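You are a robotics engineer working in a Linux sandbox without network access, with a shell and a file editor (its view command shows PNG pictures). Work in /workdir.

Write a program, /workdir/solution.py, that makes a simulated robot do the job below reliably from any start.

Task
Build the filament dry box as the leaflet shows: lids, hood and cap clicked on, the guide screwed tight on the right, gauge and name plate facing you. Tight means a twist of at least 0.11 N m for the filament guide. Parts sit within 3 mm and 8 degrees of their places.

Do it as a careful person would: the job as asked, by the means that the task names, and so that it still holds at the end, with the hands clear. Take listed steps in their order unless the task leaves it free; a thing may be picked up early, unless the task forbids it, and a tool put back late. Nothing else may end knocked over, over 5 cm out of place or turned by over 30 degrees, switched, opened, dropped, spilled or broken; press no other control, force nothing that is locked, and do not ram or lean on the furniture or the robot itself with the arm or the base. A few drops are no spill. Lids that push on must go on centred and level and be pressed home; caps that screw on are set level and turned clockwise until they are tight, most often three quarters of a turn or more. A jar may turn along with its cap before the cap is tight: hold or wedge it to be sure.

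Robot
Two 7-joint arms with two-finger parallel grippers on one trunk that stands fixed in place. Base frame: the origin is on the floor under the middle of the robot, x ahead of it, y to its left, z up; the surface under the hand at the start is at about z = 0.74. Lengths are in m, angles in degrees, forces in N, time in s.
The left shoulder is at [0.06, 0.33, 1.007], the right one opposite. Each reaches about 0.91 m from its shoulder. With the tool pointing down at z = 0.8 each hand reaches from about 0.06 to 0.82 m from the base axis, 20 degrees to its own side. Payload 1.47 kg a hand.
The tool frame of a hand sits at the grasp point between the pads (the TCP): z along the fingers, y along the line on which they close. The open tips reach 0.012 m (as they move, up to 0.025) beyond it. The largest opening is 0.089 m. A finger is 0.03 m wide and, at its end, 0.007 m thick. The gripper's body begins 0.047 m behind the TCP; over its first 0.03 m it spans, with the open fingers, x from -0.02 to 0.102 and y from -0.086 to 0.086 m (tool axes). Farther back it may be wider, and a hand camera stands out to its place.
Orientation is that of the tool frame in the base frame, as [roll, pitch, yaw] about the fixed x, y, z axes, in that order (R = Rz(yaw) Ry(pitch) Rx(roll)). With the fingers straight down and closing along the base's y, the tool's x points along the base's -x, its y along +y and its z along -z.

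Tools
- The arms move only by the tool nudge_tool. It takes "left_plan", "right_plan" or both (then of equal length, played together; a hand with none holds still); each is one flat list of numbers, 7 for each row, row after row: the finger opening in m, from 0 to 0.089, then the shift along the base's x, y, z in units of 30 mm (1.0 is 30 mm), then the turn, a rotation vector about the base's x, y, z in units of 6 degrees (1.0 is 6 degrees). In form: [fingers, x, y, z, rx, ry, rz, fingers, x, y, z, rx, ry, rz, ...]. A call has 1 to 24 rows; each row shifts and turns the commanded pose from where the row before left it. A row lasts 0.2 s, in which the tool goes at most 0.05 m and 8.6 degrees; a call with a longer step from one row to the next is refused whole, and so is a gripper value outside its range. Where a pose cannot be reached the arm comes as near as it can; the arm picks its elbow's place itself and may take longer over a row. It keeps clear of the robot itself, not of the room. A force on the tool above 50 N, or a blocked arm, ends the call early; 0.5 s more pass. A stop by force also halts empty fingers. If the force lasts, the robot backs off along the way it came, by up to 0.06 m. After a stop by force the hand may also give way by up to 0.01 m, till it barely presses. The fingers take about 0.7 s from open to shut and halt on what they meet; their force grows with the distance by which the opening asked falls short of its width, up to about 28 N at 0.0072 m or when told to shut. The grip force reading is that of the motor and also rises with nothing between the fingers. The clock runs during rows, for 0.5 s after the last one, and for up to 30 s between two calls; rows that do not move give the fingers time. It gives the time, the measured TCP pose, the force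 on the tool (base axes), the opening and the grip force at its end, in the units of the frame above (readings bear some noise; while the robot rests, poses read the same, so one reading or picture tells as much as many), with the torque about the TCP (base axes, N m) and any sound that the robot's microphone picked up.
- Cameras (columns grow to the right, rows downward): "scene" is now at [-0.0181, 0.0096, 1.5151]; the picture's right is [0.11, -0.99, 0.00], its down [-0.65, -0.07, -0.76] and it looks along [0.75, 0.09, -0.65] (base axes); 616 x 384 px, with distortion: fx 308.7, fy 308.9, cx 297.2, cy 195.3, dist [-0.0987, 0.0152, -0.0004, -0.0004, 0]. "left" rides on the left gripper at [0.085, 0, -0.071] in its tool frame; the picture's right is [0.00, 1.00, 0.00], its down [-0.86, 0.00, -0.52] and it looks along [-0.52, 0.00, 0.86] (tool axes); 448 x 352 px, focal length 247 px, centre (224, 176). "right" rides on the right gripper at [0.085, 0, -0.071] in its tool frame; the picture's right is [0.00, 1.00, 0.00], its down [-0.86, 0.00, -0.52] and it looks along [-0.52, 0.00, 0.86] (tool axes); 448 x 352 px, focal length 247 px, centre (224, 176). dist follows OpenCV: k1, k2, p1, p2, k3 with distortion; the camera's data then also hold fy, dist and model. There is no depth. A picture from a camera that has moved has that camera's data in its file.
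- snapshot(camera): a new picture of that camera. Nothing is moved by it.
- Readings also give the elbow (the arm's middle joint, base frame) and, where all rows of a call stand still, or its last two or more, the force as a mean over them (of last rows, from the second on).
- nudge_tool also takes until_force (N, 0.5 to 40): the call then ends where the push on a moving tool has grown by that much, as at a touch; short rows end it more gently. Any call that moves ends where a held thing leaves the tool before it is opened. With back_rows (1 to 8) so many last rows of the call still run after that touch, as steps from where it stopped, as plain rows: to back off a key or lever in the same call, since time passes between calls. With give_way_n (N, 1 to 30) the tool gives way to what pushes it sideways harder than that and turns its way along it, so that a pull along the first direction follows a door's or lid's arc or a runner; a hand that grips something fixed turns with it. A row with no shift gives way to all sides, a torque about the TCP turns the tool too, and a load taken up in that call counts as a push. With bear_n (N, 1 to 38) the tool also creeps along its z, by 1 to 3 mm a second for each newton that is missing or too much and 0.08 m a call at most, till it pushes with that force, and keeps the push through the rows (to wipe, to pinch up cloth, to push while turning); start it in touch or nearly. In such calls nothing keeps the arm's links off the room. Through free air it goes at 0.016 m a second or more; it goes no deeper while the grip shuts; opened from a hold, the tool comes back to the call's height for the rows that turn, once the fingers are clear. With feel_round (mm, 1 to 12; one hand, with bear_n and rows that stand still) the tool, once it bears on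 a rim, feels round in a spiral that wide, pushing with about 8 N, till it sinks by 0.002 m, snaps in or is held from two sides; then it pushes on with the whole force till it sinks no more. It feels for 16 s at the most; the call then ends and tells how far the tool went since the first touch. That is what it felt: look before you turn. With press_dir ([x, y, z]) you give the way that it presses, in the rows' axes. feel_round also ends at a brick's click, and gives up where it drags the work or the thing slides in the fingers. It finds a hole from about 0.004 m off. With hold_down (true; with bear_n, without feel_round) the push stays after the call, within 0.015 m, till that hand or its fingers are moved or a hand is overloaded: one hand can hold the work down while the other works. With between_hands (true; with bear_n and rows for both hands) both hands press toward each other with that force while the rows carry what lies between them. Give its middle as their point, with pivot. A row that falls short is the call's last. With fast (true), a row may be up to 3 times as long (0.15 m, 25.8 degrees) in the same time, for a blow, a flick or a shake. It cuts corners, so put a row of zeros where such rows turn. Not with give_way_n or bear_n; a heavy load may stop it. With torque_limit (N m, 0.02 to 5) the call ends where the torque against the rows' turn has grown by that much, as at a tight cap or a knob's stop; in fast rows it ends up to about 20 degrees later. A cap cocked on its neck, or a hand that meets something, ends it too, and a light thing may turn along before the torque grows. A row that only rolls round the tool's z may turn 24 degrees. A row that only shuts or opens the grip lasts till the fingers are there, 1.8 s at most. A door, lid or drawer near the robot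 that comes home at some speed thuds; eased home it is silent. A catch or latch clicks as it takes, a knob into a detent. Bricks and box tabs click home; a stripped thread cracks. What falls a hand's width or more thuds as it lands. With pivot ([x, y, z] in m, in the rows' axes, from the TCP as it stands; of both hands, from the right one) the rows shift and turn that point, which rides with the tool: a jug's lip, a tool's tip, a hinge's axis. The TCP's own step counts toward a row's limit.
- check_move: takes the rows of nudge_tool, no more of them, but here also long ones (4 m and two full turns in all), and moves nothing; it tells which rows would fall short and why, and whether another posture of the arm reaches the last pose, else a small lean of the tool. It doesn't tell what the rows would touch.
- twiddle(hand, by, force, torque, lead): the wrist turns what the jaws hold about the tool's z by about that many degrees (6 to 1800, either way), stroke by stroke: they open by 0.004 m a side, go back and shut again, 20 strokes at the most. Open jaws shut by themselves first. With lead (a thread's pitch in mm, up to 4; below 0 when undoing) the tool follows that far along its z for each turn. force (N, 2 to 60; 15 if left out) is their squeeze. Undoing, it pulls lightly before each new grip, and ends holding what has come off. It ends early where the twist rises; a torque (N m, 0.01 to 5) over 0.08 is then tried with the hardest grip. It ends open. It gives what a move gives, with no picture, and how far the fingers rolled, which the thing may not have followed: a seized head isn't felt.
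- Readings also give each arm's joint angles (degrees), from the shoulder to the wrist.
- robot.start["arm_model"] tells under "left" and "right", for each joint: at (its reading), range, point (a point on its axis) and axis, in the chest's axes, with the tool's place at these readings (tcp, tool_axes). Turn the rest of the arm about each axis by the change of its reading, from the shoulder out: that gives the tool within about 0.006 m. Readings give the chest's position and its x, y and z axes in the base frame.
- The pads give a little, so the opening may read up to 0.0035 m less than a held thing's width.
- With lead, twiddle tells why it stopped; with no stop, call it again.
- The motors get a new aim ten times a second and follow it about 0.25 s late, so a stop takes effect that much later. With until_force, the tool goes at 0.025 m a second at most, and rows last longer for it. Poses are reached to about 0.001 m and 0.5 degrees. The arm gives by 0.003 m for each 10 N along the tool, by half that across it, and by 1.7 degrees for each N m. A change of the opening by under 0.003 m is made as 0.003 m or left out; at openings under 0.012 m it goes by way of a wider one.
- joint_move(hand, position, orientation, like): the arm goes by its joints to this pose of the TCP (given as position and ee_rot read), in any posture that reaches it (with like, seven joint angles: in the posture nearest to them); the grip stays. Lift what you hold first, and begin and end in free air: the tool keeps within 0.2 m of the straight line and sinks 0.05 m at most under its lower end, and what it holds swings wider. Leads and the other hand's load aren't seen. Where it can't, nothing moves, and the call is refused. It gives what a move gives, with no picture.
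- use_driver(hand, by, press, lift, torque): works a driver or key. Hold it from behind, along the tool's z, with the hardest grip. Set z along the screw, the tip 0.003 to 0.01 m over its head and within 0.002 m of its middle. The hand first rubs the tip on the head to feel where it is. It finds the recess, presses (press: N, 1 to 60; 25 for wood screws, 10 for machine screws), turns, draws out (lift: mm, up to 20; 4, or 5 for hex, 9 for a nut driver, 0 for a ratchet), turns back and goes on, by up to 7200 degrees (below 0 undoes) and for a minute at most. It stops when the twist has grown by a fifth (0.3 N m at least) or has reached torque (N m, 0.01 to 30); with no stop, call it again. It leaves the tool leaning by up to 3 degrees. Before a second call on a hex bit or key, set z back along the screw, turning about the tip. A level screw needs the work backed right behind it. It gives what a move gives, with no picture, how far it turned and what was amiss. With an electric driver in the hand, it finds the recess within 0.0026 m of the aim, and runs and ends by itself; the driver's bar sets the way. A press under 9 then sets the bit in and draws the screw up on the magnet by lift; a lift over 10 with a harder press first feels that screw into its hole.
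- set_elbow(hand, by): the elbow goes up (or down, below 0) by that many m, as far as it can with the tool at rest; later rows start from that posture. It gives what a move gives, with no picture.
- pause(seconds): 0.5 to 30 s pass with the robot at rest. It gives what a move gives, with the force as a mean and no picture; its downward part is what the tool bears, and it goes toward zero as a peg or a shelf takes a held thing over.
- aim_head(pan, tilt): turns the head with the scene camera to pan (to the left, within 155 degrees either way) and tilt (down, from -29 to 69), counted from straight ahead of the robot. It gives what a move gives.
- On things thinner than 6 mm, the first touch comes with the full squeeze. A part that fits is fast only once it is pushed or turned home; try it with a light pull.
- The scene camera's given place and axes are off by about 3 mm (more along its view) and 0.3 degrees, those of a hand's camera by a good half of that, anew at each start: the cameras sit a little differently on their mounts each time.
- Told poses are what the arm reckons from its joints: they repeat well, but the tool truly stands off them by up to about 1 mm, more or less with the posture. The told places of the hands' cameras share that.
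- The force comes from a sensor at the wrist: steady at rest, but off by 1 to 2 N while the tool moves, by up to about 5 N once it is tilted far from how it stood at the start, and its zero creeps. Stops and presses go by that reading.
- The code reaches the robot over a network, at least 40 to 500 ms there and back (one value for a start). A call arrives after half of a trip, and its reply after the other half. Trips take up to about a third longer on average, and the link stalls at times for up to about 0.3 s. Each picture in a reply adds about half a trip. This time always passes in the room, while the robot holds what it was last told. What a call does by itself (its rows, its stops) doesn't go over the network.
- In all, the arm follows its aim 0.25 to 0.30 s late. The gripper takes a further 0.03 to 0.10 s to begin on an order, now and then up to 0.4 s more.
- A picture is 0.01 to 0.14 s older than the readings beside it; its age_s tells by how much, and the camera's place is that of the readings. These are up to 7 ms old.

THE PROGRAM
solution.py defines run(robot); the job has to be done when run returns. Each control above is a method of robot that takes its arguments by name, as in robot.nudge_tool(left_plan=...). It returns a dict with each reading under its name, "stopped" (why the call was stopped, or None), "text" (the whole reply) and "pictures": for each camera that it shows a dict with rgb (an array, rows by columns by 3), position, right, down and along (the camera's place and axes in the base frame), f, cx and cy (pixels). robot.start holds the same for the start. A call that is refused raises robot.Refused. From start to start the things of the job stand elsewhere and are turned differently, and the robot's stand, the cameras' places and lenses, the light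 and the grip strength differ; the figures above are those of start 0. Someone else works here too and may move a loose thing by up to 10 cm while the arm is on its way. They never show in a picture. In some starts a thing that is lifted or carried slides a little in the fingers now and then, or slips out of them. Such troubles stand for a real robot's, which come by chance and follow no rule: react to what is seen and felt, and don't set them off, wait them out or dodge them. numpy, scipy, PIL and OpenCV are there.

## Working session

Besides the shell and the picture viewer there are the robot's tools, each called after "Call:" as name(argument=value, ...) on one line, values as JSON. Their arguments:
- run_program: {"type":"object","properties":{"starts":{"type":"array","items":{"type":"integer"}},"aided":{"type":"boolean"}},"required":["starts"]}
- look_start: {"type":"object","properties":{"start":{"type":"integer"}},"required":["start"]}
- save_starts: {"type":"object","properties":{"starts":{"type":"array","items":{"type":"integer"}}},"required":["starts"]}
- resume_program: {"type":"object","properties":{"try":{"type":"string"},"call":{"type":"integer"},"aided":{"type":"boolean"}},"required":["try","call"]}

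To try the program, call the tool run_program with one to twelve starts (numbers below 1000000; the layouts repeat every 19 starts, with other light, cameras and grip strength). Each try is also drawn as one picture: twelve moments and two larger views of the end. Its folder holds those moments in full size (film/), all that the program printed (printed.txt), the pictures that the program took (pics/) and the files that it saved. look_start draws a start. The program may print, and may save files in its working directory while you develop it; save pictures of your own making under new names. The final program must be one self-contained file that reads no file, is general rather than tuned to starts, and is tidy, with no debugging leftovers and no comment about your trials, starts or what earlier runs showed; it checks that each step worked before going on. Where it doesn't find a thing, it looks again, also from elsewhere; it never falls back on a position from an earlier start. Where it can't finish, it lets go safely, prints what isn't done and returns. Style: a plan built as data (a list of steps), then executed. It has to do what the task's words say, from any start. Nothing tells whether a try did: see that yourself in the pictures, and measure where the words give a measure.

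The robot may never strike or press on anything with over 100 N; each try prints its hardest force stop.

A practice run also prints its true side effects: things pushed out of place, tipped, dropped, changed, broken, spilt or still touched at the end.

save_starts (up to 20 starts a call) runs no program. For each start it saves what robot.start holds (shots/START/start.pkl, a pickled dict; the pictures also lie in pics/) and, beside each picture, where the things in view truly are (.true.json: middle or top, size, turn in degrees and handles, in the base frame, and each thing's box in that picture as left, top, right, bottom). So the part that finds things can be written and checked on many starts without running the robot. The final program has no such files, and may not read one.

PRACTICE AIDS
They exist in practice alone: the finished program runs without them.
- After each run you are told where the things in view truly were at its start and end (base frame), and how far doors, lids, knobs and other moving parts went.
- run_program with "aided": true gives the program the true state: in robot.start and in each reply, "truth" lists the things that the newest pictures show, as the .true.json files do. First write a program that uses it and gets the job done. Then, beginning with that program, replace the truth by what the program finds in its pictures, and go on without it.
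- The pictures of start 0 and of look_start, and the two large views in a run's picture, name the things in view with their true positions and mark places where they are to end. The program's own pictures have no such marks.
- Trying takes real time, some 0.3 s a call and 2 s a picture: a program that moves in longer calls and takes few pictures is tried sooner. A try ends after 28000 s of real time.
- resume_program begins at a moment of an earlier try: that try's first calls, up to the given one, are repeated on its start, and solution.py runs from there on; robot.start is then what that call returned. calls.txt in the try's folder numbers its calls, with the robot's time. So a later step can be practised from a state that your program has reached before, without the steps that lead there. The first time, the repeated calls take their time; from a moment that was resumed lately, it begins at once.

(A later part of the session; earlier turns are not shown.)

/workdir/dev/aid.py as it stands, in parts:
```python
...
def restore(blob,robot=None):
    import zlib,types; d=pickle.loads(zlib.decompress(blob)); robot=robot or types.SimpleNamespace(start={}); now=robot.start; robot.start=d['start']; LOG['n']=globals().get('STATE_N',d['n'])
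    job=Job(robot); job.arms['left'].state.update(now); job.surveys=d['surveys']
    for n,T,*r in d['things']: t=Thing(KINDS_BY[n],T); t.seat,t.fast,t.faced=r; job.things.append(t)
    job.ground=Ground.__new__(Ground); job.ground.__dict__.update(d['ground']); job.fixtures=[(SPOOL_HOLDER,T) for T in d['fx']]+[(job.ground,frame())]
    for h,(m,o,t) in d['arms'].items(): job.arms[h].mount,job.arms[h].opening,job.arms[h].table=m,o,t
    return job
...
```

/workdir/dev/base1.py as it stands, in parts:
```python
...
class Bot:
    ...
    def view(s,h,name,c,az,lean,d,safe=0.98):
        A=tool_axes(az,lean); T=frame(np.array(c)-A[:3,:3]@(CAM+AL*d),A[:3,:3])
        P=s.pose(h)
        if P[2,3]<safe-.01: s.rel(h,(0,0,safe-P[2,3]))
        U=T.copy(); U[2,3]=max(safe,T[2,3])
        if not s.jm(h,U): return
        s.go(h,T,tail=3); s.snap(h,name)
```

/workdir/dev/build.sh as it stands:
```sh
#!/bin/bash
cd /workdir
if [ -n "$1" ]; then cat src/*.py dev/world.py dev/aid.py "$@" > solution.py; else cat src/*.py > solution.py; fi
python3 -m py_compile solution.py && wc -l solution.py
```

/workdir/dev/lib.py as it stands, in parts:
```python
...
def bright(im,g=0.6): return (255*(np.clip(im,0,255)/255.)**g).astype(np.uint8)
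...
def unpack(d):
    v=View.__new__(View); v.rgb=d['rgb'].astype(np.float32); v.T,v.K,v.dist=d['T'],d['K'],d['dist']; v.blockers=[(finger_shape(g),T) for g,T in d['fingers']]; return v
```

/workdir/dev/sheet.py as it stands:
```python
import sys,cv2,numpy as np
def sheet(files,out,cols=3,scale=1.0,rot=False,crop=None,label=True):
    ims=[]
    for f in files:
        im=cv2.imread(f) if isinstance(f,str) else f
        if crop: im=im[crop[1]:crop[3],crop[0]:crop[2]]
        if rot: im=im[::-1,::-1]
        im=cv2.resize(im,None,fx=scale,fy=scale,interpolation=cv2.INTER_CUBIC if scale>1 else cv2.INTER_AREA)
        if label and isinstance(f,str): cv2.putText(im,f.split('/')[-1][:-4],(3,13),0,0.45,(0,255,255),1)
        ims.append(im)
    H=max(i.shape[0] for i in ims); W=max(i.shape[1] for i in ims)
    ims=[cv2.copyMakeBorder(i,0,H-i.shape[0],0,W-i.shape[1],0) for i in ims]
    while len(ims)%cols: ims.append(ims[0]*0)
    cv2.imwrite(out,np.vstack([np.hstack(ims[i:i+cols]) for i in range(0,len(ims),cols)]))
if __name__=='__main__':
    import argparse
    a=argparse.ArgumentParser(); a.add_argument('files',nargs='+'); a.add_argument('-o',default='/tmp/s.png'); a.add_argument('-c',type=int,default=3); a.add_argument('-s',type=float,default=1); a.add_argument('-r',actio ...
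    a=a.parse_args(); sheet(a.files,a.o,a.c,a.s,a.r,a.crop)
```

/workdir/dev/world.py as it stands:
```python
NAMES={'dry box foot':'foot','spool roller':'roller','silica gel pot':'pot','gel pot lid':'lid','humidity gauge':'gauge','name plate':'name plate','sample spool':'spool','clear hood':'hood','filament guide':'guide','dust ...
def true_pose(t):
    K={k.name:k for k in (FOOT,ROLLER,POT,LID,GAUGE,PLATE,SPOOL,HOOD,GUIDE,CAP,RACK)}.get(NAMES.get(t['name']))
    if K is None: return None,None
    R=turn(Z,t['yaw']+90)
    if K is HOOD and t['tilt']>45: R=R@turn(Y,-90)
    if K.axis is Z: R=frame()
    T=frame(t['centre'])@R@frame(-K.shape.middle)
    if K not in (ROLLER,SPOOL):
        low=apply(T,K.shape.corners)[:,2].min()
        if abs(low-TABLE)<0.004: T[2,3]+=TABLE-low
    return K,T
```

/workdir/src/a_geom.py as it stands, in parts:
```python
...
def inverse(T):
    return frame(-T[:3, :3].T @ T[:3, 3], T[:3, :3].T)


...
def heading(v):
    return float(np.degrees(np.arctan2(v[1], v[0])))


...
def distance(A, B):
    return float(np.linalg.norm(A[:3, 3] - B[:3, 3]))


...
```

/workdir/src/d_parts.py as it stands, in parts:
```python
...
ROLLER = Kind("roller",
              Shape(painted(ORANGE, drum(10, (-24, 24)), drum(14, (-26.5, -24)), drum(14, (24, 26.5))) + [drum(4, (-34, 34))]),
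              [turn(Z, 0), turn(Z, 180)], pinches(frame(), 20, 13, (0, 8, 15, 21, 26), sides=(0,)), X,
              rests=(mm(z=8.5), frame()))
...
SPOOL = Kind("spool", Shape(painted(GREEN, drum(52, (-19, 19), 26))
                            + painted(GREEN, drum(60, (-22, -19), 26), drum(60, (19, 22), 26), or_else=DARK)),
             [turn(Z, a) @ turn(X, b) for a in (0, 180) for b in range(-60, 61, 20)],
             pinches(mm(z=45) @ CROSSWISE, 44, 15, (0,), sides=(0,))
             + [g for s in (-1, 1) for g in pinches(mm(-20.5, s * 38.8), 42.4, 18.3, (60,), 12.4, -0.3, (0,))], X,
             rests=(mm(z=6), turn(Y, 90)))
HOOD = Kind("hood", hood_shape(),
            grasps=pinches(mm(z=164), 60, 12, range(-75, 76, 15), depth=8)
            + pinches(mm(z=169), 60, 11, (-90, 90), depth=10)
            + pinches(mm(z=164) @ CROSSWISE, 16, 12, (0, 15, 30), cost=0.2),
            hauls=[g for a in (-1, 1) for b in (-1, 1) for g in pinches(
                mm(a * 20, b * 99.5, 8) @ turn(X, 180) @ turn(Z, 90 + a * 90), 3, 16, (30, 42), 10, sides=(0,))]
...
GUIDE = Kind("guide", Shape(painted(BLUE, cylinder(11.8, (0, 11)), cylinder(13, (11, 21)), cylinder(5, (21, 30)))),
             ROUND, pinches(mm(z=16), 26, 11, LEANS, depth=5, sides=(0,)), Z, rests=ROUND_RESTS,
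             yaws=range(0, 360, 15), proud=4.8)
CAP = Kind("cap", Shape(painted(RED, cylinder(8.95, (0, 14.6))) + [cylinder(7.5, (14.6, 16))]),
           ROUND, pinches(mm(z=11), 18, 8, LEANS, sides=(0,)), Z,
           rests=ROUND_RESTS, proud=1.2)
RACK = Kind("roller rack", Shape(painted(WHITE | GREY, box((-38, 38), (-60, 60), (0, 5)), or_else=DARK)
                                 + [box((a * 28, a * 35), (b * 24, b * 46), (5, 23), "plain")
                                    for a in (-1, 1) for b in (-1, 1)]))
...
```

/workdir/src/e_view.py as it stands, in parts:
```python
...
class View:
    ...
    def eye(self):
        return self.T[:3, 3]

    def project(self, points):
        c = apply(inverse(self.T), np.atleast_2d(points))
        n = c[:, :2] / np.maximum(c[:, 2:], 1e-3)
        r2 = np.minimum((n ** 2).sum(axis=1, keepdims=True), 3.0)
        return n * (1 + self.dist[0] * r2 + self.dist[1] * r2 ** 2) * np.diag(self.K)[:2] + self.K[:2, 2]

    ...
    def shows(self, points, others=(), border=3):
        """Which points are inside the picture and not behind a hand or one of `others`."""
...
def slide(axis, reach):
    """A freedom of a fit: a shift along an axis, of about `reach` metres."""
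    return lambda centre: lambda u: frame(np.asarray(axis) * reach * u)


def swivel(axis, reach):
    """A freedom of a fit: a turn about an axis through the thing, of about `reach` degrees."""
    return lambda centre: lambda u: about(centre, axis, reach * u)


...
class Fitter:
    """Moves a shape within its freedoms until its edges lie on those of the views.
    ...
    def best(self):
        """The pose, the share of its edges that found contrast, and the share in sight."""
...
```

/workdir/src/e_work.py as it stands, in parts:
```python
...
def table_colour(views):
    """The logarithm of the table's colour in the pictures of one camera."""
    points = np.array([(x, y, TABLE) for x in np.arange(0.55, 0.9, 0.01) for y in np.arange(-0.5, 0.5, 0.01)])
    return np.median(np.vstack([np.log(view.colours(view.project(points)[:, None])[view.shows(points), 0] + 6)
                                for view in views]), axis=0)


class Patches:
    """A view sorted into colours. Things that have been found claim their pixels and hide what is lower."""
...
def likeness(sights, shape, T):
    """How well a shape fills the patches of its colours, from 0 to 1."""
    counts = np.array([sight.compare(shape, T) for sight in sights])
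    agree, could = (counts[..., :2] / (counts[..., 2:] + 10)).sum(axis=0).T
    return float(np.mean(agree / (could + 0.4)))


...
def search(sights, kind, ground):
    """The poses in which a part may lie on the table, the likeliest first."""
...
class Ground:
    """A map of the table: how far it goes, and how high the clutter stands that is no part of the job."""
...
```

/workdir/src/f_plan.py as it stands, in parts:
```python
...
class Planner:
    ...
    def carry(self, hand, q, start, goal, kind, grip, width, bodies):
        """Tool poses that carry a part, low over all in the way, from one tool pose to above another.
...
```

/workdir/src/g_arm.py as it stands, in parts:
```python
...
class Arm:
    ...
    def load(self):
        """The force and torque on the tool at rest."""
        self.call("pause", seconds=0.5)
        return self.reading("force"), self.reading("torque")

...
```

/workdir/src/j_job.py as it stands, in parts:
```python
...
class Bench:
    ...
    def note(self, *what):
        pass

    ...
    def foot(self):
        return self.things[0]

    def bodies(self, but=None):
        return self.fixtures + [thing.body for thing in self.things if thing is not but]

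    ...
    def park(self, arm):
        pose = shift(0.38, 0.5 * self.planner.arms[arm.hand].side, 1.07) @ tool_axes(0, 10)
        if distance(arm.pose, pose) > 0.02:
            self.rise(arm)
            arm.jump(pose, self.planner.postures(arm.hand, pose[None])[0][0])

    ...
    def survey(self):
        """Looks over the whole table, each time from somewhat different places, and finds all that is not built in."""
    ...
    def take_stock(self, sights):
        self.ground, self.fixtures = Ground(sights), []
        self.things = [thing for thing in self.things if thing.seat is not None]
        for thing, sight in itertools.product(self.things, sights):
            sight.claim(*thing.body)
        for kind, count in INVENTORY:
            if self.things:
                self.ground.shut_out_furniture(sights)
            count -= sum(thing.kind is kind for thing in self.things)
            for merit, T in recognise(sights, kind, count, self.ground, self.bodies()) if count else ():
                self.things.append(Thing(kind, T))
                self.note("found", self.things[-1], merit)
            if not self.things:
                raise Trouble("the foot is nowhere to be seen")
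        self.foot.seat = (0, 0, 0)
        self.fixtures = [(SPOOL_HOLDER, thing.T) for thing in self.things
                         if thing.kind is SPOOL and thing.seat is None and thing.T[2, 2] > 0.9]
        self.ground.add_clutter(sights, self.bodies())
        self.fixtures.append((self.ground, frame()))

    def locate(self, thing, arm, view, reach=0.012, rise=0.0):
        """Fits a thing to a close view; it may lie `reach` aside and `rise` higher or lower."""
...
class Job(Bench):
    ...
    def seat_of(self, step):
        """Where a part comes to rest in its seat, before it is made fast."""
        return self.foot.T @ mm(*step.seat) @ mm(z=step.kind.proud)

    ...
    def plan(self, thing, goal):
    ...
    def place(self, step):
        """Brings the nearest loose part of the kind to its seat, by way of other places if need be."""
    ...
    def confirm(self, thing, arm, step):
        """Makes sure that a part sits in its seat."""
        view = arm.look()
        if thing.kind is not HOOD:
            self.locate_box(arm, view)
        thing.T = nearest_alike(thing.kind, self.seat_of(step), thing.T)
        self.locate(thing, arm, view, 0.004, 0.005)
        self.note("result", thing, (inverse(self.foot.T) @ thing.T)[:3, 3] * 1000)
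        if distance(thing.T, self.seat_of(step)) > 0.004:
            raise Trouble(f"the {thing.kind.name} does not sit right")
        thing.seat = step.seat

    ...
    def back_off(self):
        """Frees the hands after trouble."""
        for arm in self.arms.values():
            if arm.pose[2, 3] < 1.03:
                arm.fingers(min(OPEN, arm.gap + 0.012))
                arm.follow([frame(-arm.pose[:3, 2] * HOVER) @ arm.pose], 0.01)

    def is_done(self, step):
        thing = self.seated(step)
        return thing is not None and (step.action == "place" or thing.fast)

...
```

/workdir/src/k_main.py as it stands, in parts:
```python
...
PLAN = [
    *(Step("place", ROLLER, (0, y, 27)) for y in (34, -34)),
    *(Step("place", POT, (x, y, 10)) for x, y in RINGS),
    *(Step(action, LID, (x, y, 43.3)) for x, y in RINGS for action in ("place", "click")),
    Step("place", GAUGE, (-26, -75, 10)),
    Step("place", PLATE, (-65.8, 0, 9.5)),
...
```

View /workdir/runs/024_start40/film.png

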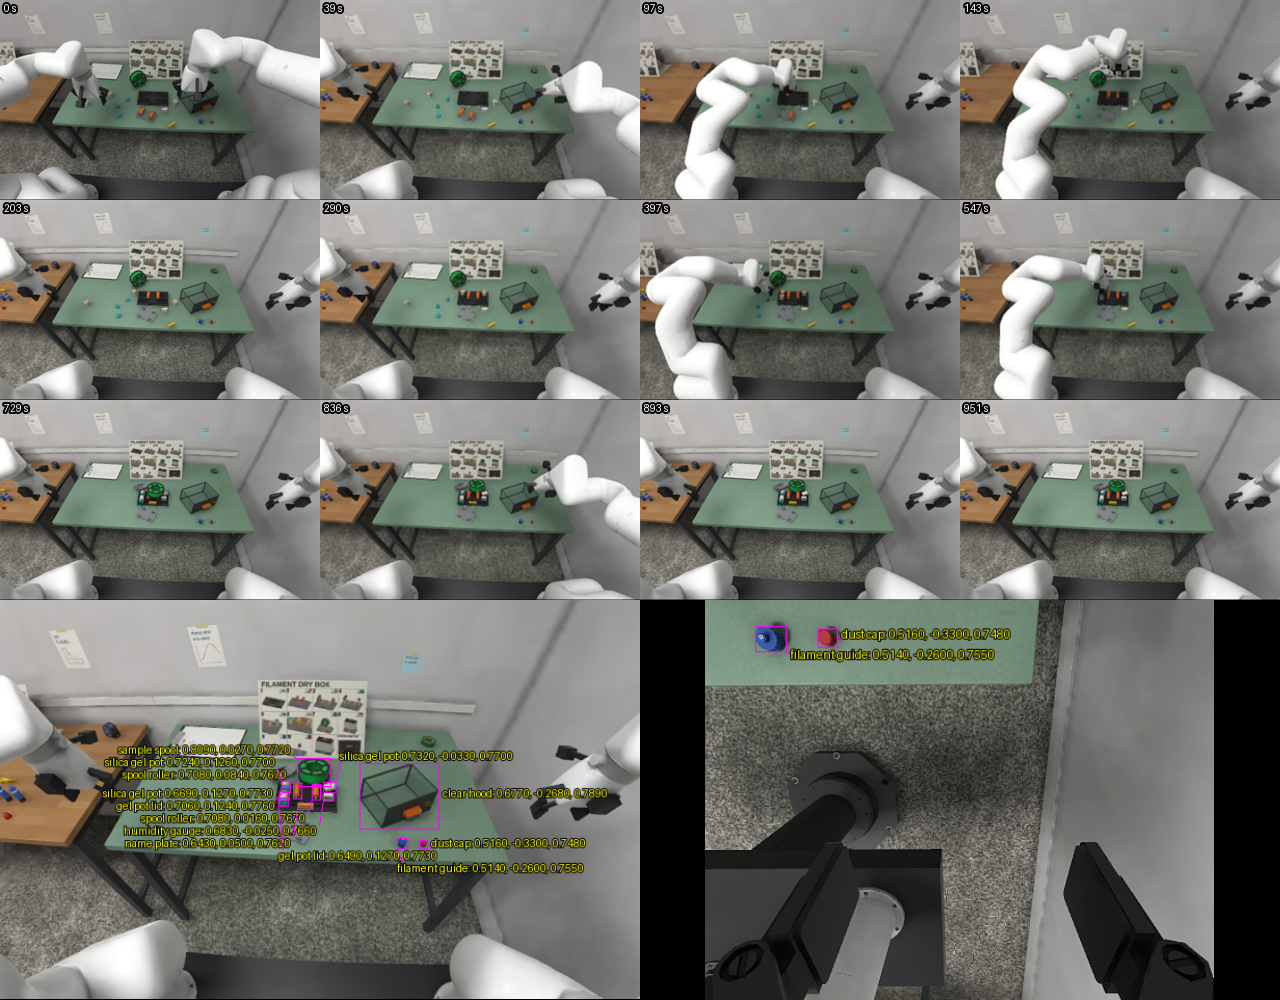

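```bash
cd /workdir; ls runs/024_start40/pics | wc -l; ls runs/024_start40/pics | sed -n '150,200p' | tr '\n' ' '; sed -n '370,378p' runs/024_start40/calls.txt | cut -c1-900; cat runs/024_start40/printed.txt | head
```

```text
290
332_left.png 335_left.json 335_left.png 353_left.json 353_left.png 359_right.json 359_right.png 362_right.json 362_right.png 368_right.json 368_right.png 377_right.json 377_right.png 380_right.json 380_right.png 385_left.json 385_left.png 388_left.json 388_left.png 394_left.json 394_left.png 404_left.json 404_left.png 409_left.json 409_left.png 413_left.json 413_left.png 422_left.json 422_left.png 424_left.json 424_left.png 426_left.json 426_left.png 429_left.json 429_left.png 432_left.json 432_left.png 436_right.json 436_right.png 438_right.json 438_right.png 440_right.json 440_right.png 443_right.json 443_right.png 446_right.json 446_right.png 448_scene.json 448_scene.png 452_left.json 452_left.png 370 675.0 s snapshot
371 676.7 s nudge_tool
372 678.0 s nudge_tool
373 682.1 s nudge_tool
374 683.4 s nudge_tool
375 685.9 s nudge_tool
376 687.0 s nudge_tool
377 690.0 s joint_move
378 691.5 s nudge_tool
LEFT 7
```

```bash
cd /workdir; cat > /tmp/v.py <<'E'
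exec(open('/workdir/dev/lib.py').read())
d=pickle.load(open(sys.argv[1],'rb')); c=np.array([float(x) for x in sys.argv[2:5]]); r=float(sys.argv[5]) if len(sys.argv)>5 else 0.12
ims=[]
vs=[unpack(v) for v in d['views']]
vs.sort(key=lambda v:np.linalg.norm(v.eye-c))
for v in vs:
    uv=v.project(c)[0]; s=r*v.K[0,0]/np.linalg.norm(v.eye-c)
    if not v.shows(c)[0]: continue
    M=np.array([[160/s,0,160-uv[0]*160/s],[0,160/s,160-uv[1]*160/s]])
    ims.append(cv2.warpAffine(bright(v.rgb[...,::-1],0.7),M,(320,320),flags=cv2.INTER_CUBIC))
cv2.imwrite('/tmp/s.png',np.hstack(ims[:4]))
seen=set()
for t in d['truth']:
    k=(t['name'],tuple(np.round(t['centre'],3)))
    if k not in seen and np.linalg.norm(t['centre']-c)<0.16: seen.add(k); print(t['name'],t['centre'],t.get('tilt'),t.get('yaw'))
E
ls runs/024_start40/survey*; python3 /tmp/v.py runs/024_start40/survey_404.pkl 0.71 0.05 0.78 0.13
```

```text
runs/024_start40/survey_029.pkl
runs/024_start40/survey_106.pkl
runs/024_start40/survey_181.pkl
runs/024_start40/survey_404.pkl
runs/024_start40/survey_440.pkl
runs/024_start40/survey_468.pkl
runs/024_start40/survey_496.pkl
runs/024_start40/survey_522.pkl
spool roller [0.708, 0.083, 0.767] 90 -90.0
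spool roller [0.708, 0.016, 0.767] 90 -90.0
silica gel pot [0.731, -0.04, 0.773] 53 175.0
silica gel pot [0.669, 0.127, 0.773] 90 89.0
silica gel pot [0.724, 0.126, 0.77] 72 -96.0
humidity gauge [0.684, -0.025, 0.766] 0 -90.0
name plate [0.643, 0.05, 0.762] 0 -90.0
sample spool [0.729, 0.036, 0.802] 177 -81.0
gel pot lid [0.706, 0.124, 0.776] 72 106.0
gel pot lid [0.732, -0.055, 0.785] 53 -72.0
gel pot lid [0.649, 0.127, 0.773] 90 90.0
spool holder [0.817, 0.147, 0.753] 0 -59.0
dry box foot [0.699, 0.05, 0.756] 0 -90.0
```

View /tmp/s.png

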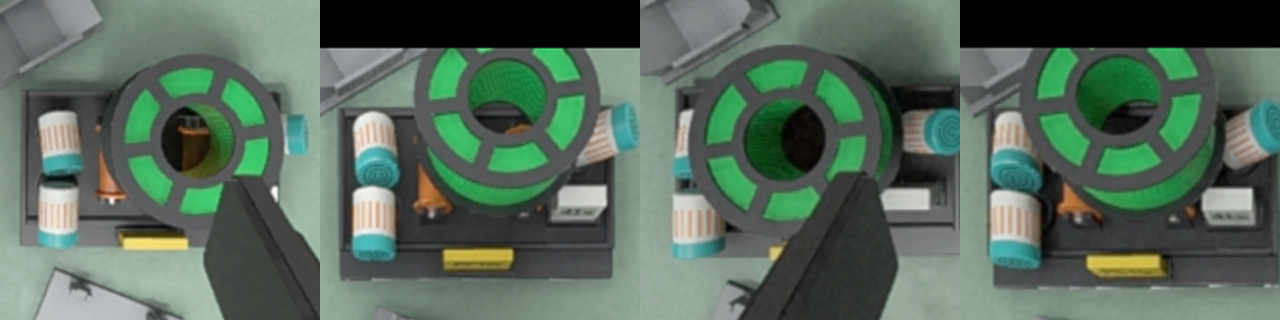

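```bash
cd /workdir; for d in runs/*; do if [ -f $d/log.txt ]; then echo "$(basename $d) grips=$(grep -c ' down ' $d/log.txt) left=$(grep -c '!!.*left the tool' $d/log.txt) slipped=$(grep -c 'slipped out;' $d/log.txt)"; fi; done | tr '\n' ';'; echo; ls runs | tr '\n' ' '; grep -l "left the tool" runs/*/printed.txt runs/*/log.txt; grep -h " held " runs/024*/log.txt | sed 's/  */ /g;s/\[ /[/g' | awk '{print}' | cut -c1-75 | awk 'NR<=90' | paste - - 
```

```text
011_start0 grips=12 left=0 slipped=0;014_start0 grips=3 left=0 slipped=0;015_start0 grips=12 left=0 slipped=0;015_start1 grips=14 left=0 slipped=0;016_start0 grips=0 left=0 slipped=0;017_start0 grips=2 left=0 slipped=0;018_start0 grips=0 left=0 slipped=0;019_start0 grips=0 left=0 slipped=0;020_start0 grips=0 left=0 slipped=0;021_start0 grips=1 left=0 slipped=0;022_start0 grips=7 left=0 slipped=0;023_start0 grips=1 left=0 slipped=0;024_start39 grips=1 left=1 slipped=0;024_start40 grips=10 left=1 slipped=1;024_start41 grips=2 left=0 slipped=0;024_start43 grips=7 left=0 slipped=0;024_start44 grips=15 left=0 slipped=0;024_start47 grips=0 left=0 slipped=0;
002_start17 003_start0 004_start0 005_start0 006_start0 007_start0 008_start19 008_start20 008_start21 008_start22 008_start23 008_start24 008_start25 008_start26 008_start27 008_start28 009_start0 010_start0 011_start0 012_start0 013_start0 014_start0 015_start0 015_start1 016_start0 017_start0 018_start0 019_start0 020_start0 021_start0 022_start0 023_start0 024_start39 024_start40 024_start41 024_start43 024_start44 024_start47 runs/024_start39/log.txt
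runs/024_start40/log.txt
 #40 held roller moved [0.1 -0.1 0.5] [0. 0.2 -0.1] s0.66/0.58 L0.60 err [1	 #56 nudge r t122 p [803.8 -134.4 817.4] F [-0.1, 0.1, -0.2] M [-0.02, -0.0
the right arm was stopped in row 16 (right hand): the held thing left the t	 #41 held roller moved [0.6 0.6 0.7] [-0. -0.3 0.5] s0.64/0.59 L0.58 err [-
 #59 held roller moved [0.7 0.6 0.8] [-0. -0.1 0.5] s0.69/0.59 L0.59 err [0	 #77 nudge l t159 p [727.5 129.7 816.4] F [0.5, 0.3, 0.2] M [-0.04, 0.08, -
the left arm was stopped in row 15 (left hand): the held thing left the too	 #117 held pot moved [0.2 0.6 1.8] [-0.1 0. 0. ] s0.79/0.94 L0.46 err [0.6 
 #138 held pot moved [-0. 0.6 -1. ] [-0.3 0.1 0. ] s0.78/0.85 L0.58 err [-1	 #194 held pot moved [-0.4 0.1 4.1] [-0. 8.5 -0. ] s0.49/0.89 L0.41 err [3.
 #196 held pot moved [0.2 0.9 -3.2] [-0.2 -8.5 -0.2] s0.76/0.84 L0.52 err [	 #198 held pot moved [0.1 -0.1 -0.6] [0.1 -0. -0. ] s0.76/0.84 L0.52 err [0
 #215 held lid moved [1. 0.8 -0.8] [-0.5 -1.6 0. ] s0.78/0.84 L0.60 err [0.	 #250 held lid moved [0.3 0.7 0.4] [-0.2 -0.3 -0. ] s0.76/0.87 L0.49 err [0
 #287 held lid moved [0.8 0.8 0.2] [-0.5 -1. 0. ] s0.77/0.84 L0.42 err [0.8	 #328 held gauge moved [-0.7 0.1 -0.2] [-0.1 0.1 0.5] s0.89/0.57 L0.36 err 
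 #352 held name plate moved [-0.4 0. -1.8] [0.1 0.7 0.1] s0.76/0.75 L0.67 e	 #40 held roller moved [0.3 0.7 0.2] [-0. -0.4 0.5] s0.63/0.59 L0.60 err [0
 #60 held roller moved [0.1 0.5 -0.6] [0. -0.2 0.4] s0.59/0.59 L0.56 err [1	 #40 held roller moved [-0.6 -0.8 1.6] [0.1 -0. -0.5] s0.66/0.59 L0.57 err 
 #58 held roller moved [0.7 -0.8 3.1] [0.1 1.4 -0.7] s0.64/0.60 L0.56 err [	 #78 held pot moved [0.1 -1.1 0.2] [0.6 0.5 -0. ] s0.74/0.84 L0.57 err [0.8
 #97 held pot moved [-0.6 -0.3 0.2] [0.1 0.5 0. ] s0.81/0.84 L0.58 err [0.8	 #121 held pot moved [-0.3 0.6 0.6] [0.3 -1.3 -0. ] s0.62/0.94 L0.54 err [1
 #141 held lid moved [-0.1 -0.9 -0.7] [-0.3 -1.3 0. ] s0.74/0.87 L0.33 err 	 #181 held lid moved [-1.2 0.8 -1. ] [-0. -0.3 -0.1] s0.63/0.90 L0.67 err [
 #40 held roller moved [-0.7 0.2 0.4] [-0. 0.4 0.4] s0.65/0.59 L0.57 err [-	 #57 held roller moved [0.3 0.1 1.1] [-0. 0. 0.3] s0.62/0.60 L0.56 err [-1.
 #75 held pot moved [0.1 0.7 0.9] [-0.1 -0.3 0. ] s0.79/0.89 L0.57 err [-2.	 #96 held pot moved [0.4 0.4 0.9] [-1. -0.5 -0.1] s0.66/0.93 L0.41 err [0.7
 #115 held pot moved [-0.3 1.2 0.2] [-0.2 0.1 -0. ] s0.65/0.84 L0.49 err [0	 #135 held lid moved [-0.2 0.5 0.4] [0.2 -0.7 0. ] s0.79/0.87 L0.65 err [-1
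 #172 held lid moved [-0.1 0.5 0.5] [0.1 -0.5 -0. ] s0.77/0.86 L0.59 err [-	 #209 held lid moved [-0.5 0.7 -0.5] [0.6 -1.3 -0. ] s0.77/0.87 L0.68 err [
 #250 held gauge moved [-0.2 0.2 0.7] [-0. 0.8 -0. ] s0.69/0.66 L0.52 err [	 #274 held name plate moved [1.8 0.2 1.5] [-0.1 1.1 -0.1] s0.62/0.83 L0.67 
 #298 held spool moved [-0.3 0.3 0.1] [0.1 0. -0.1] s0.70/0.93 L0.58 err [0	 #319 held hood moved [-0.2 3.1 0.6] [-0.1 -0. -0.1] s0.66/0.21 L0.38 err [
 #342 held hood moved [0.2 -0.8 -1.1] [-0.5 -0.1 -0.4] s0.77/0.91 L0.54 err	 #379 held guide moved [0.9 0.5 0.1] [-0.4 -0.6 0. ] s0.50/0.79 L0.60 err [
 #607 held cap moved [-0. 0.4 -0.3] [0.1 -0.5 -0. ] s0.70/0.68 L0.64 err [-	
```

```bash
cd /workdir; cat >> dev/lib.py <<'E'
def load_survey(path):
    d=pickle.load(open(path,'rb')); vs=[unpack(v) for v in d['views']]
    sights=[Patches(v,t) for v,t in zip(vs,d['tables'])]+[Patches(vs[-1],table_colour([vs[-1]]))]
    return d,sights
E
cat > /tmp/t.py <<'E'
exec(open('/workdir/dev/lib.py').read())
d,sights=load_survey('runs/024_start47/survey_029.pkl')
g=Ground(sights)
for s,T,near in search(sights,ROLLER,g)[:8]:
    fit=Fitter([x.view for x in near[:2]],ROLLER.shape,T,[slide(X,.007),slide(Y,.007),swivel(Z,8)]).best()
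    print(round(s,3),T[:3,3]*1000,round(fit.score,2),fit.T[:3,3]*1000,round(likeness(near,ROLLER.shape,fit.T),3),[x.view.eye.round(2).tolist() for x in near])
print([(t['name'],t['centre']) for t in d['truth'] if 'roller' in t['name']][:3])
E
python3 /tmp/t.py; grep -n '#18[0-8] ' runs/024_start43/log.txt | sed 's/  */ /g' | cut -c1-150
```

```text
0.735 [484.88   6.2  754.  ] 0.54 [486.07   7.23 754.  ] 0.721 [[0.53, -0.08, 1.14], [0.53, 0.08, 1.15], [0.76, 0.15, 1.15], [0.5, 0.31, 1.15]]
0.73 [488.85 -62.93 754.  ] 0.53 [488.81 -64.1  754.  ] 0.718 [[0.53, -0.08, 1.14], [0.53, 0.08, 1.15], [0.5, -0.31, 1.14], [0.76, -0.15, 1.14]]
0.68 [489.71 -66.58 762.5 ] 0.46 [489.49 -64.46 762.5 ] 0.661 [[0.53, -0.08, 1.14], [0.53, 0.08, 1.15], [0.5, -0.31, 1.14], [-0.03, 0.01, 1.5]]
0.676 [485.57   9.3  762.5 ] 0.43 [485.95   8.22 762.5 ] 0.665 [[0.53, -0.08, 1.14], [0.53, 0.08, 1.15], [0.76, 0.15, 1.15], [0.5, 0.31, 1.15]]
0.437 [ 810.88 -181.12  754.  ] 0.22 [ 810.87 -178.67  754.  ] 0.429 [[0.76, -0.15, 1.14], [0.76, -0.42, 1.14], [0.76, 0.15, 1.15], [0.58, -0.52, 1.14]]
0.425 [ 808.11 -180.51  762.5 ] 0.22 [ 810.15 -185.26  762.5 ] 0.417 [[0.76, -0.15, 1.14], [0.76, -0.42, 1.14], [0.76, 0.15, 1.15], [-0.03, 0.01, 1.5]]
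0.389 [ 809.36 -167.58  754.  ] 0.22 [ 810.77 -176.07  754.  ] 0.385 [[0.76, -0.15, 1.14], [0.76, -0.42, 1.14], [0.76, 0.15, 1.15], [-0.03, 0.01, 1.5]]
0.119 [714.07 291.13 754.  ] 0.28 [714.62 294.56 754.  ] 0.115 [[0.76, 0.42, 1.15], [0.76, 0.15, 1.15], [0.5, 0.31, 1.15], [0.58, 0.52, 1.15]]
[('spool roller', [0.486, 0.006, 0.763]), ('spool roller', [0.49, -0.064, 0.763]), ('spool roller', [0.486, 0.006, 0.763])]
232: #180 nudge r t316 p [679.9 19.2 834.4] F [-0.6, 0.8, 0.2] M [-0.12, -0.08, -0.09] g 0.0313 27.9 q [32 40 -3 96 7 15 -6]
233: #181 held lid moved [-1.2 0.8 -1. ] [-0. -0.3 -0.1] s0.63/0.90 L0.67 err [ 0.3 1.2 -0.7] tilt 0
234: #181 locate foot moved [-0.4 2.8 -0.1] [0. 0. 0.1] s0.53/0.55 L0.47 err [ 0.3 1.3 -0.2] tilt 0 yaw 0.0
235: #182 nudge r t318 p [679.5 21.2 834.2] F [-0.2, 0.8, 0.0] M [-0.11, -0.04, -0.07] g 0.0313 27.9 q [33 40 -3 96 7 15 -6]
236: #183 pause r t319 p [679.5 21.2 834.3] F [-0.4, 0.8, 0.0] M [-0.11, -0.06, -0.08] g 0.0313 28.3 q [33 40 -3 96 7 15 -6]
237: #184 nudge r t321 p [680. 21.3 815.9] F [-0.5, 0.1, 1.0] M [-0.03, -0.06, -0.03] g 0.0313 27.8 STOP q [32 42 -3 96 7 13 -6]
238: #185 pause r t322 p [680. 21.4 815.9] F [-0.5, 0.1, 0.7] M [-0.03, -0.05, -0.04] g 0.0313 28.0 q [32 42 -3 95 7 13 -6]
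239: #185 down lid tool-goal [-0. 0. -0.2] in foot [ 22.1 -76.9 44.3]
240: #186 nudge r t323 p [680. 21.4 815.9] F [-0.6, 0.1, 0.4] M [-0.02, -0.06, -0.03] g 0.0432 0.1 q [32 42 -3 95 7 13 -6]
241: #187 nudge r t325 p [651.6 5.6 872.1] F [-0.3, 0.5, 0.0] M [-0.07, -0.05, -0.06] g 0.0432 0.0 q [ 33 30 -4 104 6 16 -5]
242: #188 locate foot moved [-0.2 0.2 -0.2] [ 0. 0. -0.2] s0.47/0.68 L0.56 err [ 0.1 1.5 -0.3] tilt 0 yaw -0.1
243: #188 locate lid moved [0.7 0.3 4.7] [0. 0. 0.] s0.64/1.00 L0.68 err [0.6 1.8 3.5] tilt 0
244: #188 result lid [ 22.7 -76.7 49.2]
```

```bash
cd /workdir; cat > /tmp/t.py <<'E'
exec(open('/workdir/dev/lib.py').read())
_ov=overlay
exec(open('/workdir/dev/aid.py').read())
job=restore(open('runs/024_start40/state_363.pkl','rb').read())
d=pickle.load(open('runs/024_start40/370_locate_spoo.pkl','rb'))
th=[t for t in job.things if t.kind is SPOOL][0]; th.T=d['pose']
tr=job.plan(th,job.seat_of(PLAN[-7]))
h=tr.pick.hold; grip=inverse(h.tool)@th.T
path=job.planner.carry(h.hand,h.q,h.tool,tr.place.hold.tool,SPOOL,grip,h.grasp.width,job.bodies(th))
print(h.tool[:3,3]*1000,(h.tool@grip)[:3,3]*1000)
for T in path: print(T[:3,3]*1000,(T@grip)[:3,3]*1000,round(heading((T@grip)[:3,0])))
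print([(t['name'],t['centre'],t['yaw']) for t in d['truth'] if 'spool' in t['name']])
E
python3 /tmp/t.py; grep -A8 'plan spool' runs/024_start44/log.txt | sed 's/  */ /g' | cut -c1-150 | tail -9
```

```text
[816.  208.8 832.5] [842.3 170.7 805.8]
[816.  208.8 864.5] [842.3 170.7 837.8] 35
[803.9 197.2 864.5] [827.6 157.4 837.8] 31
[792.  185.3 864.5] [812.9 144.  837.8] 27
[780.1 173.4 888.5] [798.2 130.7 861.8] 23
[768.3 161.2 896.5] [783.5 117.4 869.8] 19
[756.6 148.8 896.5] [768.8 104.1 869.8] 15
[745.  136.2 896.5] [754.1  90.8 869.8] 11
[733.4 123.4 888.5] [739.4  77.5 861.8] 7
[721.8 110.4 880.5] [724.7  64.2 853.8] 4
[710.2  97.2 880.5] [710.   50.9 853.8] 0
[710.2  97.2 872.5] [710.   50.9 845.8] 0
[('spool roller', [0.71, 0.084, 0.767], -90.0), ('spool roller', [0.71, 0.016, 0.767], -90.0), ('sample spool', [0.843, 0.171, 0.806], -55.0), ('spool holder', [0.843, 0.171, 0.753], -55.0)]
 #291 plan spool l0 lean 60 open 0.068/0.056 q [-8 44 -4 89 65 76 47] to [660.1 -49.7 827.1]
 #292 nudge l t572 p [657.4 302.5 865.1] F [0.2, 0.5, 0.9] M [0.08, 0.03, -0.01] g 0.0681 0.2 q [-13 43 -5 86 61 83 49]
 #293 nudge l t576 p [659.5 249.3 833.6] F [0.3, 0.5, 0.9] M [0.06, 0.04, -0.03] g 0.0681 0.2 q [-9 44 -2 89 64 76 48]
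 #294 locate spool moved [-0. 0.5 -0.1] [ 0. 0. -0.1] s0.73/0.72 L0.61 err [ 0.1 0.4 -0.7] tilt 90 yaw -0.1
 #295 nudge l t578 p [660.2 246.4 832.2] F [0.2, 0.6, 0.9] M [0.06, 0.03, -0.02] g 0.0681 0.1 q [-9 44 -2 89 64 76 48]
 #296 nudge l t580 p [660.2 246.2 832.3] F [0.3, 0.5, 0.9] M [0.04, -0.06, -0.01] g 0.0441 28.2 q [-9 44 -2 89 64 76 48]
 #297 nudge l t585 p [660.2 -3.6 871.8] F [0.0, 0.7, -1.5] M [0.21, 0.01, 0.01] g 0.0441 28.2 q [10 43 7 87 70 58 60]
 #298 held spool moved [-0.3 0.3 0.1] [ 0.1 0. -0.1] s0.70/0.93 L0.58 err [ 0.1 0.3 -0.7] tilt 90 yaw 0.1
 #298 locate foot moved [-0.2 -0.7 -0.3] [0. 0. 0.] s0.77/0.18 L0.03 err [-0.1 0.7 -0.4] tilt 0 yaw -0.0
```

```bash
cd /workdir; grep ' found pot\| plan pot' runs/024_start40/log.txt | sed 's/  */ /g' | cut -c1-130 | head -12; python3 /tmp/v.py runs/024_start40/survey_106.pkl 0.73 0.13 0.76 0.09; cp /tmp/s.png /tmp/a.png;  python3 /tmp/v.py runs/024_start39/survey_085.pkl 0.81 -0.13 0.77 0.07; cp /tmp/s.png /tmp/b.png; python3 -c "
import cv2,numpy as np,glob
f=[cv2.resize(cv2.imread(p),(320,213),interpolation=cv2.INTER_CUBIC) for p in sorted(glob.glob('/workdir/runs/024_start4[04]/*_face_*.png'))]
cv2.imwrite('/tmp/s.png',np.vstack([cv2.imread('/tmp/a.png'),cv2.imread('/tmp/b.png'),np.hstack(f[:4])]))"
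```

```text
 #29 found pot m0.65 [713.9 366.3 759.8] tilt 0 err [-0.1 1.3 -0.2] tilt 0
 #29 found pot m0.59 [ 657.4 -100.3 759.8] tilt 0 err [-1.6 0.7 -0.2] tilt 0
 #29 found pot m0.55 [622.4 507.9 759.8] tilt 0 err [-0.6 1.9 -0.2] tilt 0
 #67 plan pot l2 lean 15 open 0.054/0.042 q [-4 39 1 99 1 28 -4] to [732.2 128.1 750.5]
 #71 plan pot l2 lean 15 open 0.054/0.042 q [-4 39 1 99 1 28 -4] to [732.2 128.1 750.5]
 #106 found pot m0.65 [748.1 191.4 759.8] tilt 0 err [ 0.1 1.4 -0.2] tilt 0
 #106 found pot m0.56 [622.5 507.9 759.8] tilt 0 err [-0.5 1.9 -0.2] tilt 0
 #106 found pot m0.50 [ 657.4 -100.3 759.8] tilt 0 err [-1.6 0.7 -0.2] tilt 0
 #107 plan pot l4 lean 30 open 0.054/0.042 q [ 8 42 3 101 2 7 -7] to [732.2 128.1 750.5]
 #110 plan pot l4 lean 30 open 0.054/0.042 q [ 8 42 3 101 2 7 -6] to [732.2 128.1 750.5]
 #126 plan pot r2 lean 15 open 0.035/0.042 q [ 26 37 -5 102 -6 28 28] to [731.8 -25.6 750.1]
 #131 plan pot r2 lean 15 open 0.035/0.042 q [ 26 37 -5 102 -6 28 28] to [731.8 -25.6 750.1]
spool roller [0.71, 0.084, 0.767] 90 -90.0
spool roller [0.71, 0.016, 0.767] 90 -90.0
silica gel pot [0.748, 0.19, 0.76] 0 -107.0
sample spool [0.843, 0.171, 0.806] 90 -55.0
gel pot lid [0.684, 0.23, 0.745] 0 137.0
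spool holder [0.843, 0.171, 0.753] 0 -55.0
dry box foot [0.7, 0.05, 0.756] 0 -90.0
spool roller [0.811, -0.134, 0.776] 74 -92.0
spool roller [0.81, -0.066, 0.767] 90 -90.0
name plate [0.746, -0.262, 0.752] 0 160.0
dry box foot [0.8, -0.1, 0.756] 0 -90.0
```

View /tmp/s.png

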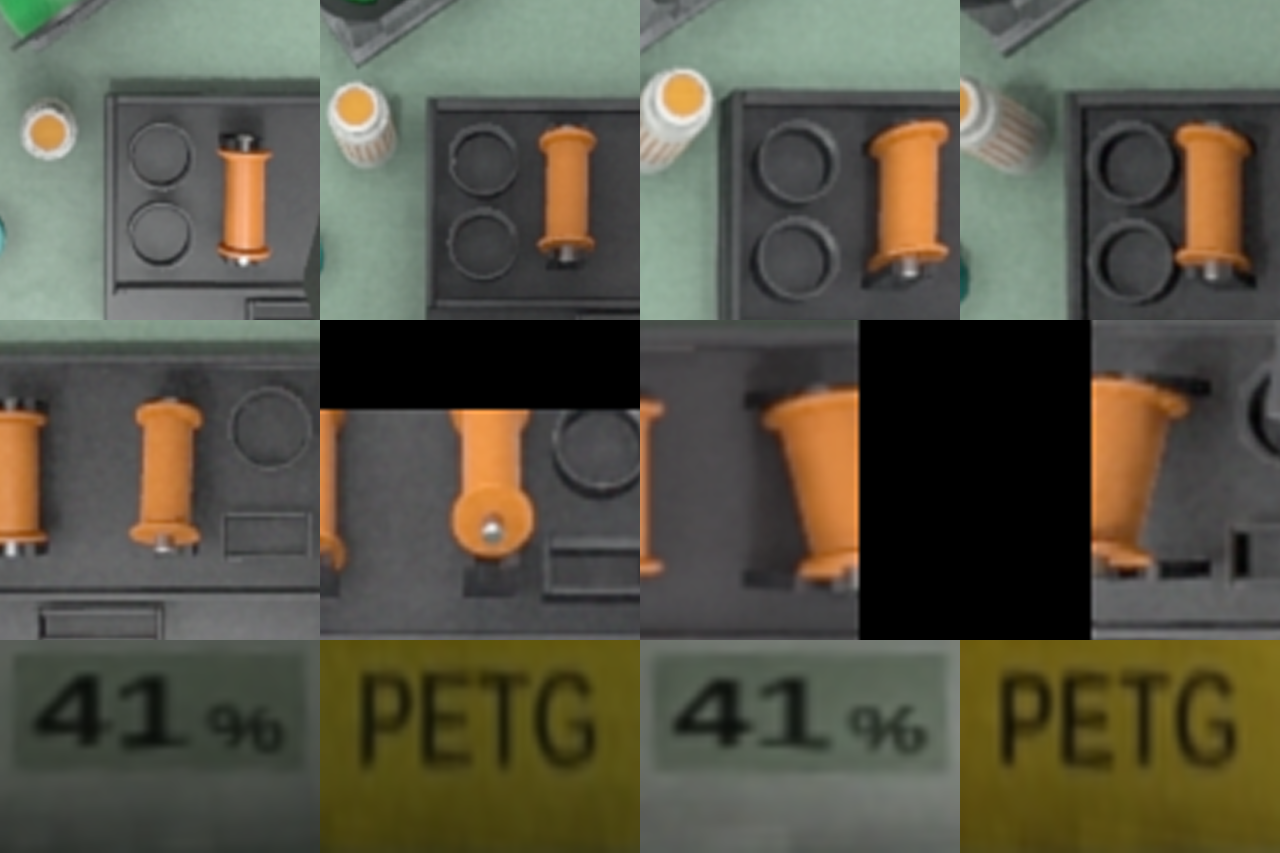

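```bash
cd /workdir; python3 - <<'E'
import re
p='src/j_job.py'; s=open(p).read()
s=s.replace('''        self.locate(thing, arm, view, 0.004, 0.005)
        self.note("result"''','''        self.locate(thing, arm, view, 0.004)
        self.note("result"''')
s=s.replace('''        self.foot.seat = (0, 0, 0)
''','''        self.foot.seat = (0, 0, 0)
        for roller, rack in itertools.product(self.things, self.things):
            if roller.kind is ROLLER and rack.kind is RACK and distance(roller.T, rack.T) < 0.06:
                roller.T[2, 3] = ROLLER.rests[0][2, 3]
''')
open(p,'w').write(s)
E
cat > dev/m_skip.py <<'E'
def main(job):
    plan=list(PLAN); last=None; skipped=[]
    for _ in range(10):
        try:
            job.survey()
            while todo:=[s for s in plan if not job.is_done(s)]:
                job.note('step',todo[0],job); getattr(job,todo[0].action)(todo[0]); job.planner.whim=0.0; last=None
            break
        except Trouble as t:
            print(f'{t}; looking again'); job.planner.whim+=0.15; job.back_off()
            if last is todo[0] and ('no way' in str(t) or 'to be seen' in str(t)):
                s=todo[0]; bad=[x for x in plan if (x.seat[:2]==s.seat[:2] and x.seat[2]>=s.seat[2] and x.kind is not HOOD) or (s.kind is ROLLER and x.kind is SPOOL) or (s.kind is HOOD and x.kind in (HOOD,GUIDE,CAP))]
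                plan=[x for x in plan if not any(x is b for b in bad)]; print('SKIP',s.kind.name,'; looking again')
            last=todo[0]
    left=[s for s in PLAN if not job.is_done(s)]; print('LEFT',[(s.action,s.kind.name) for s in left]); print('LEFT',len(left),file=sys.__stdout__)
    for a in job.arms.values(): job.park(a)
E
dev/build.sh dev/m_skip.py
```

```text
1815 solution.py
```

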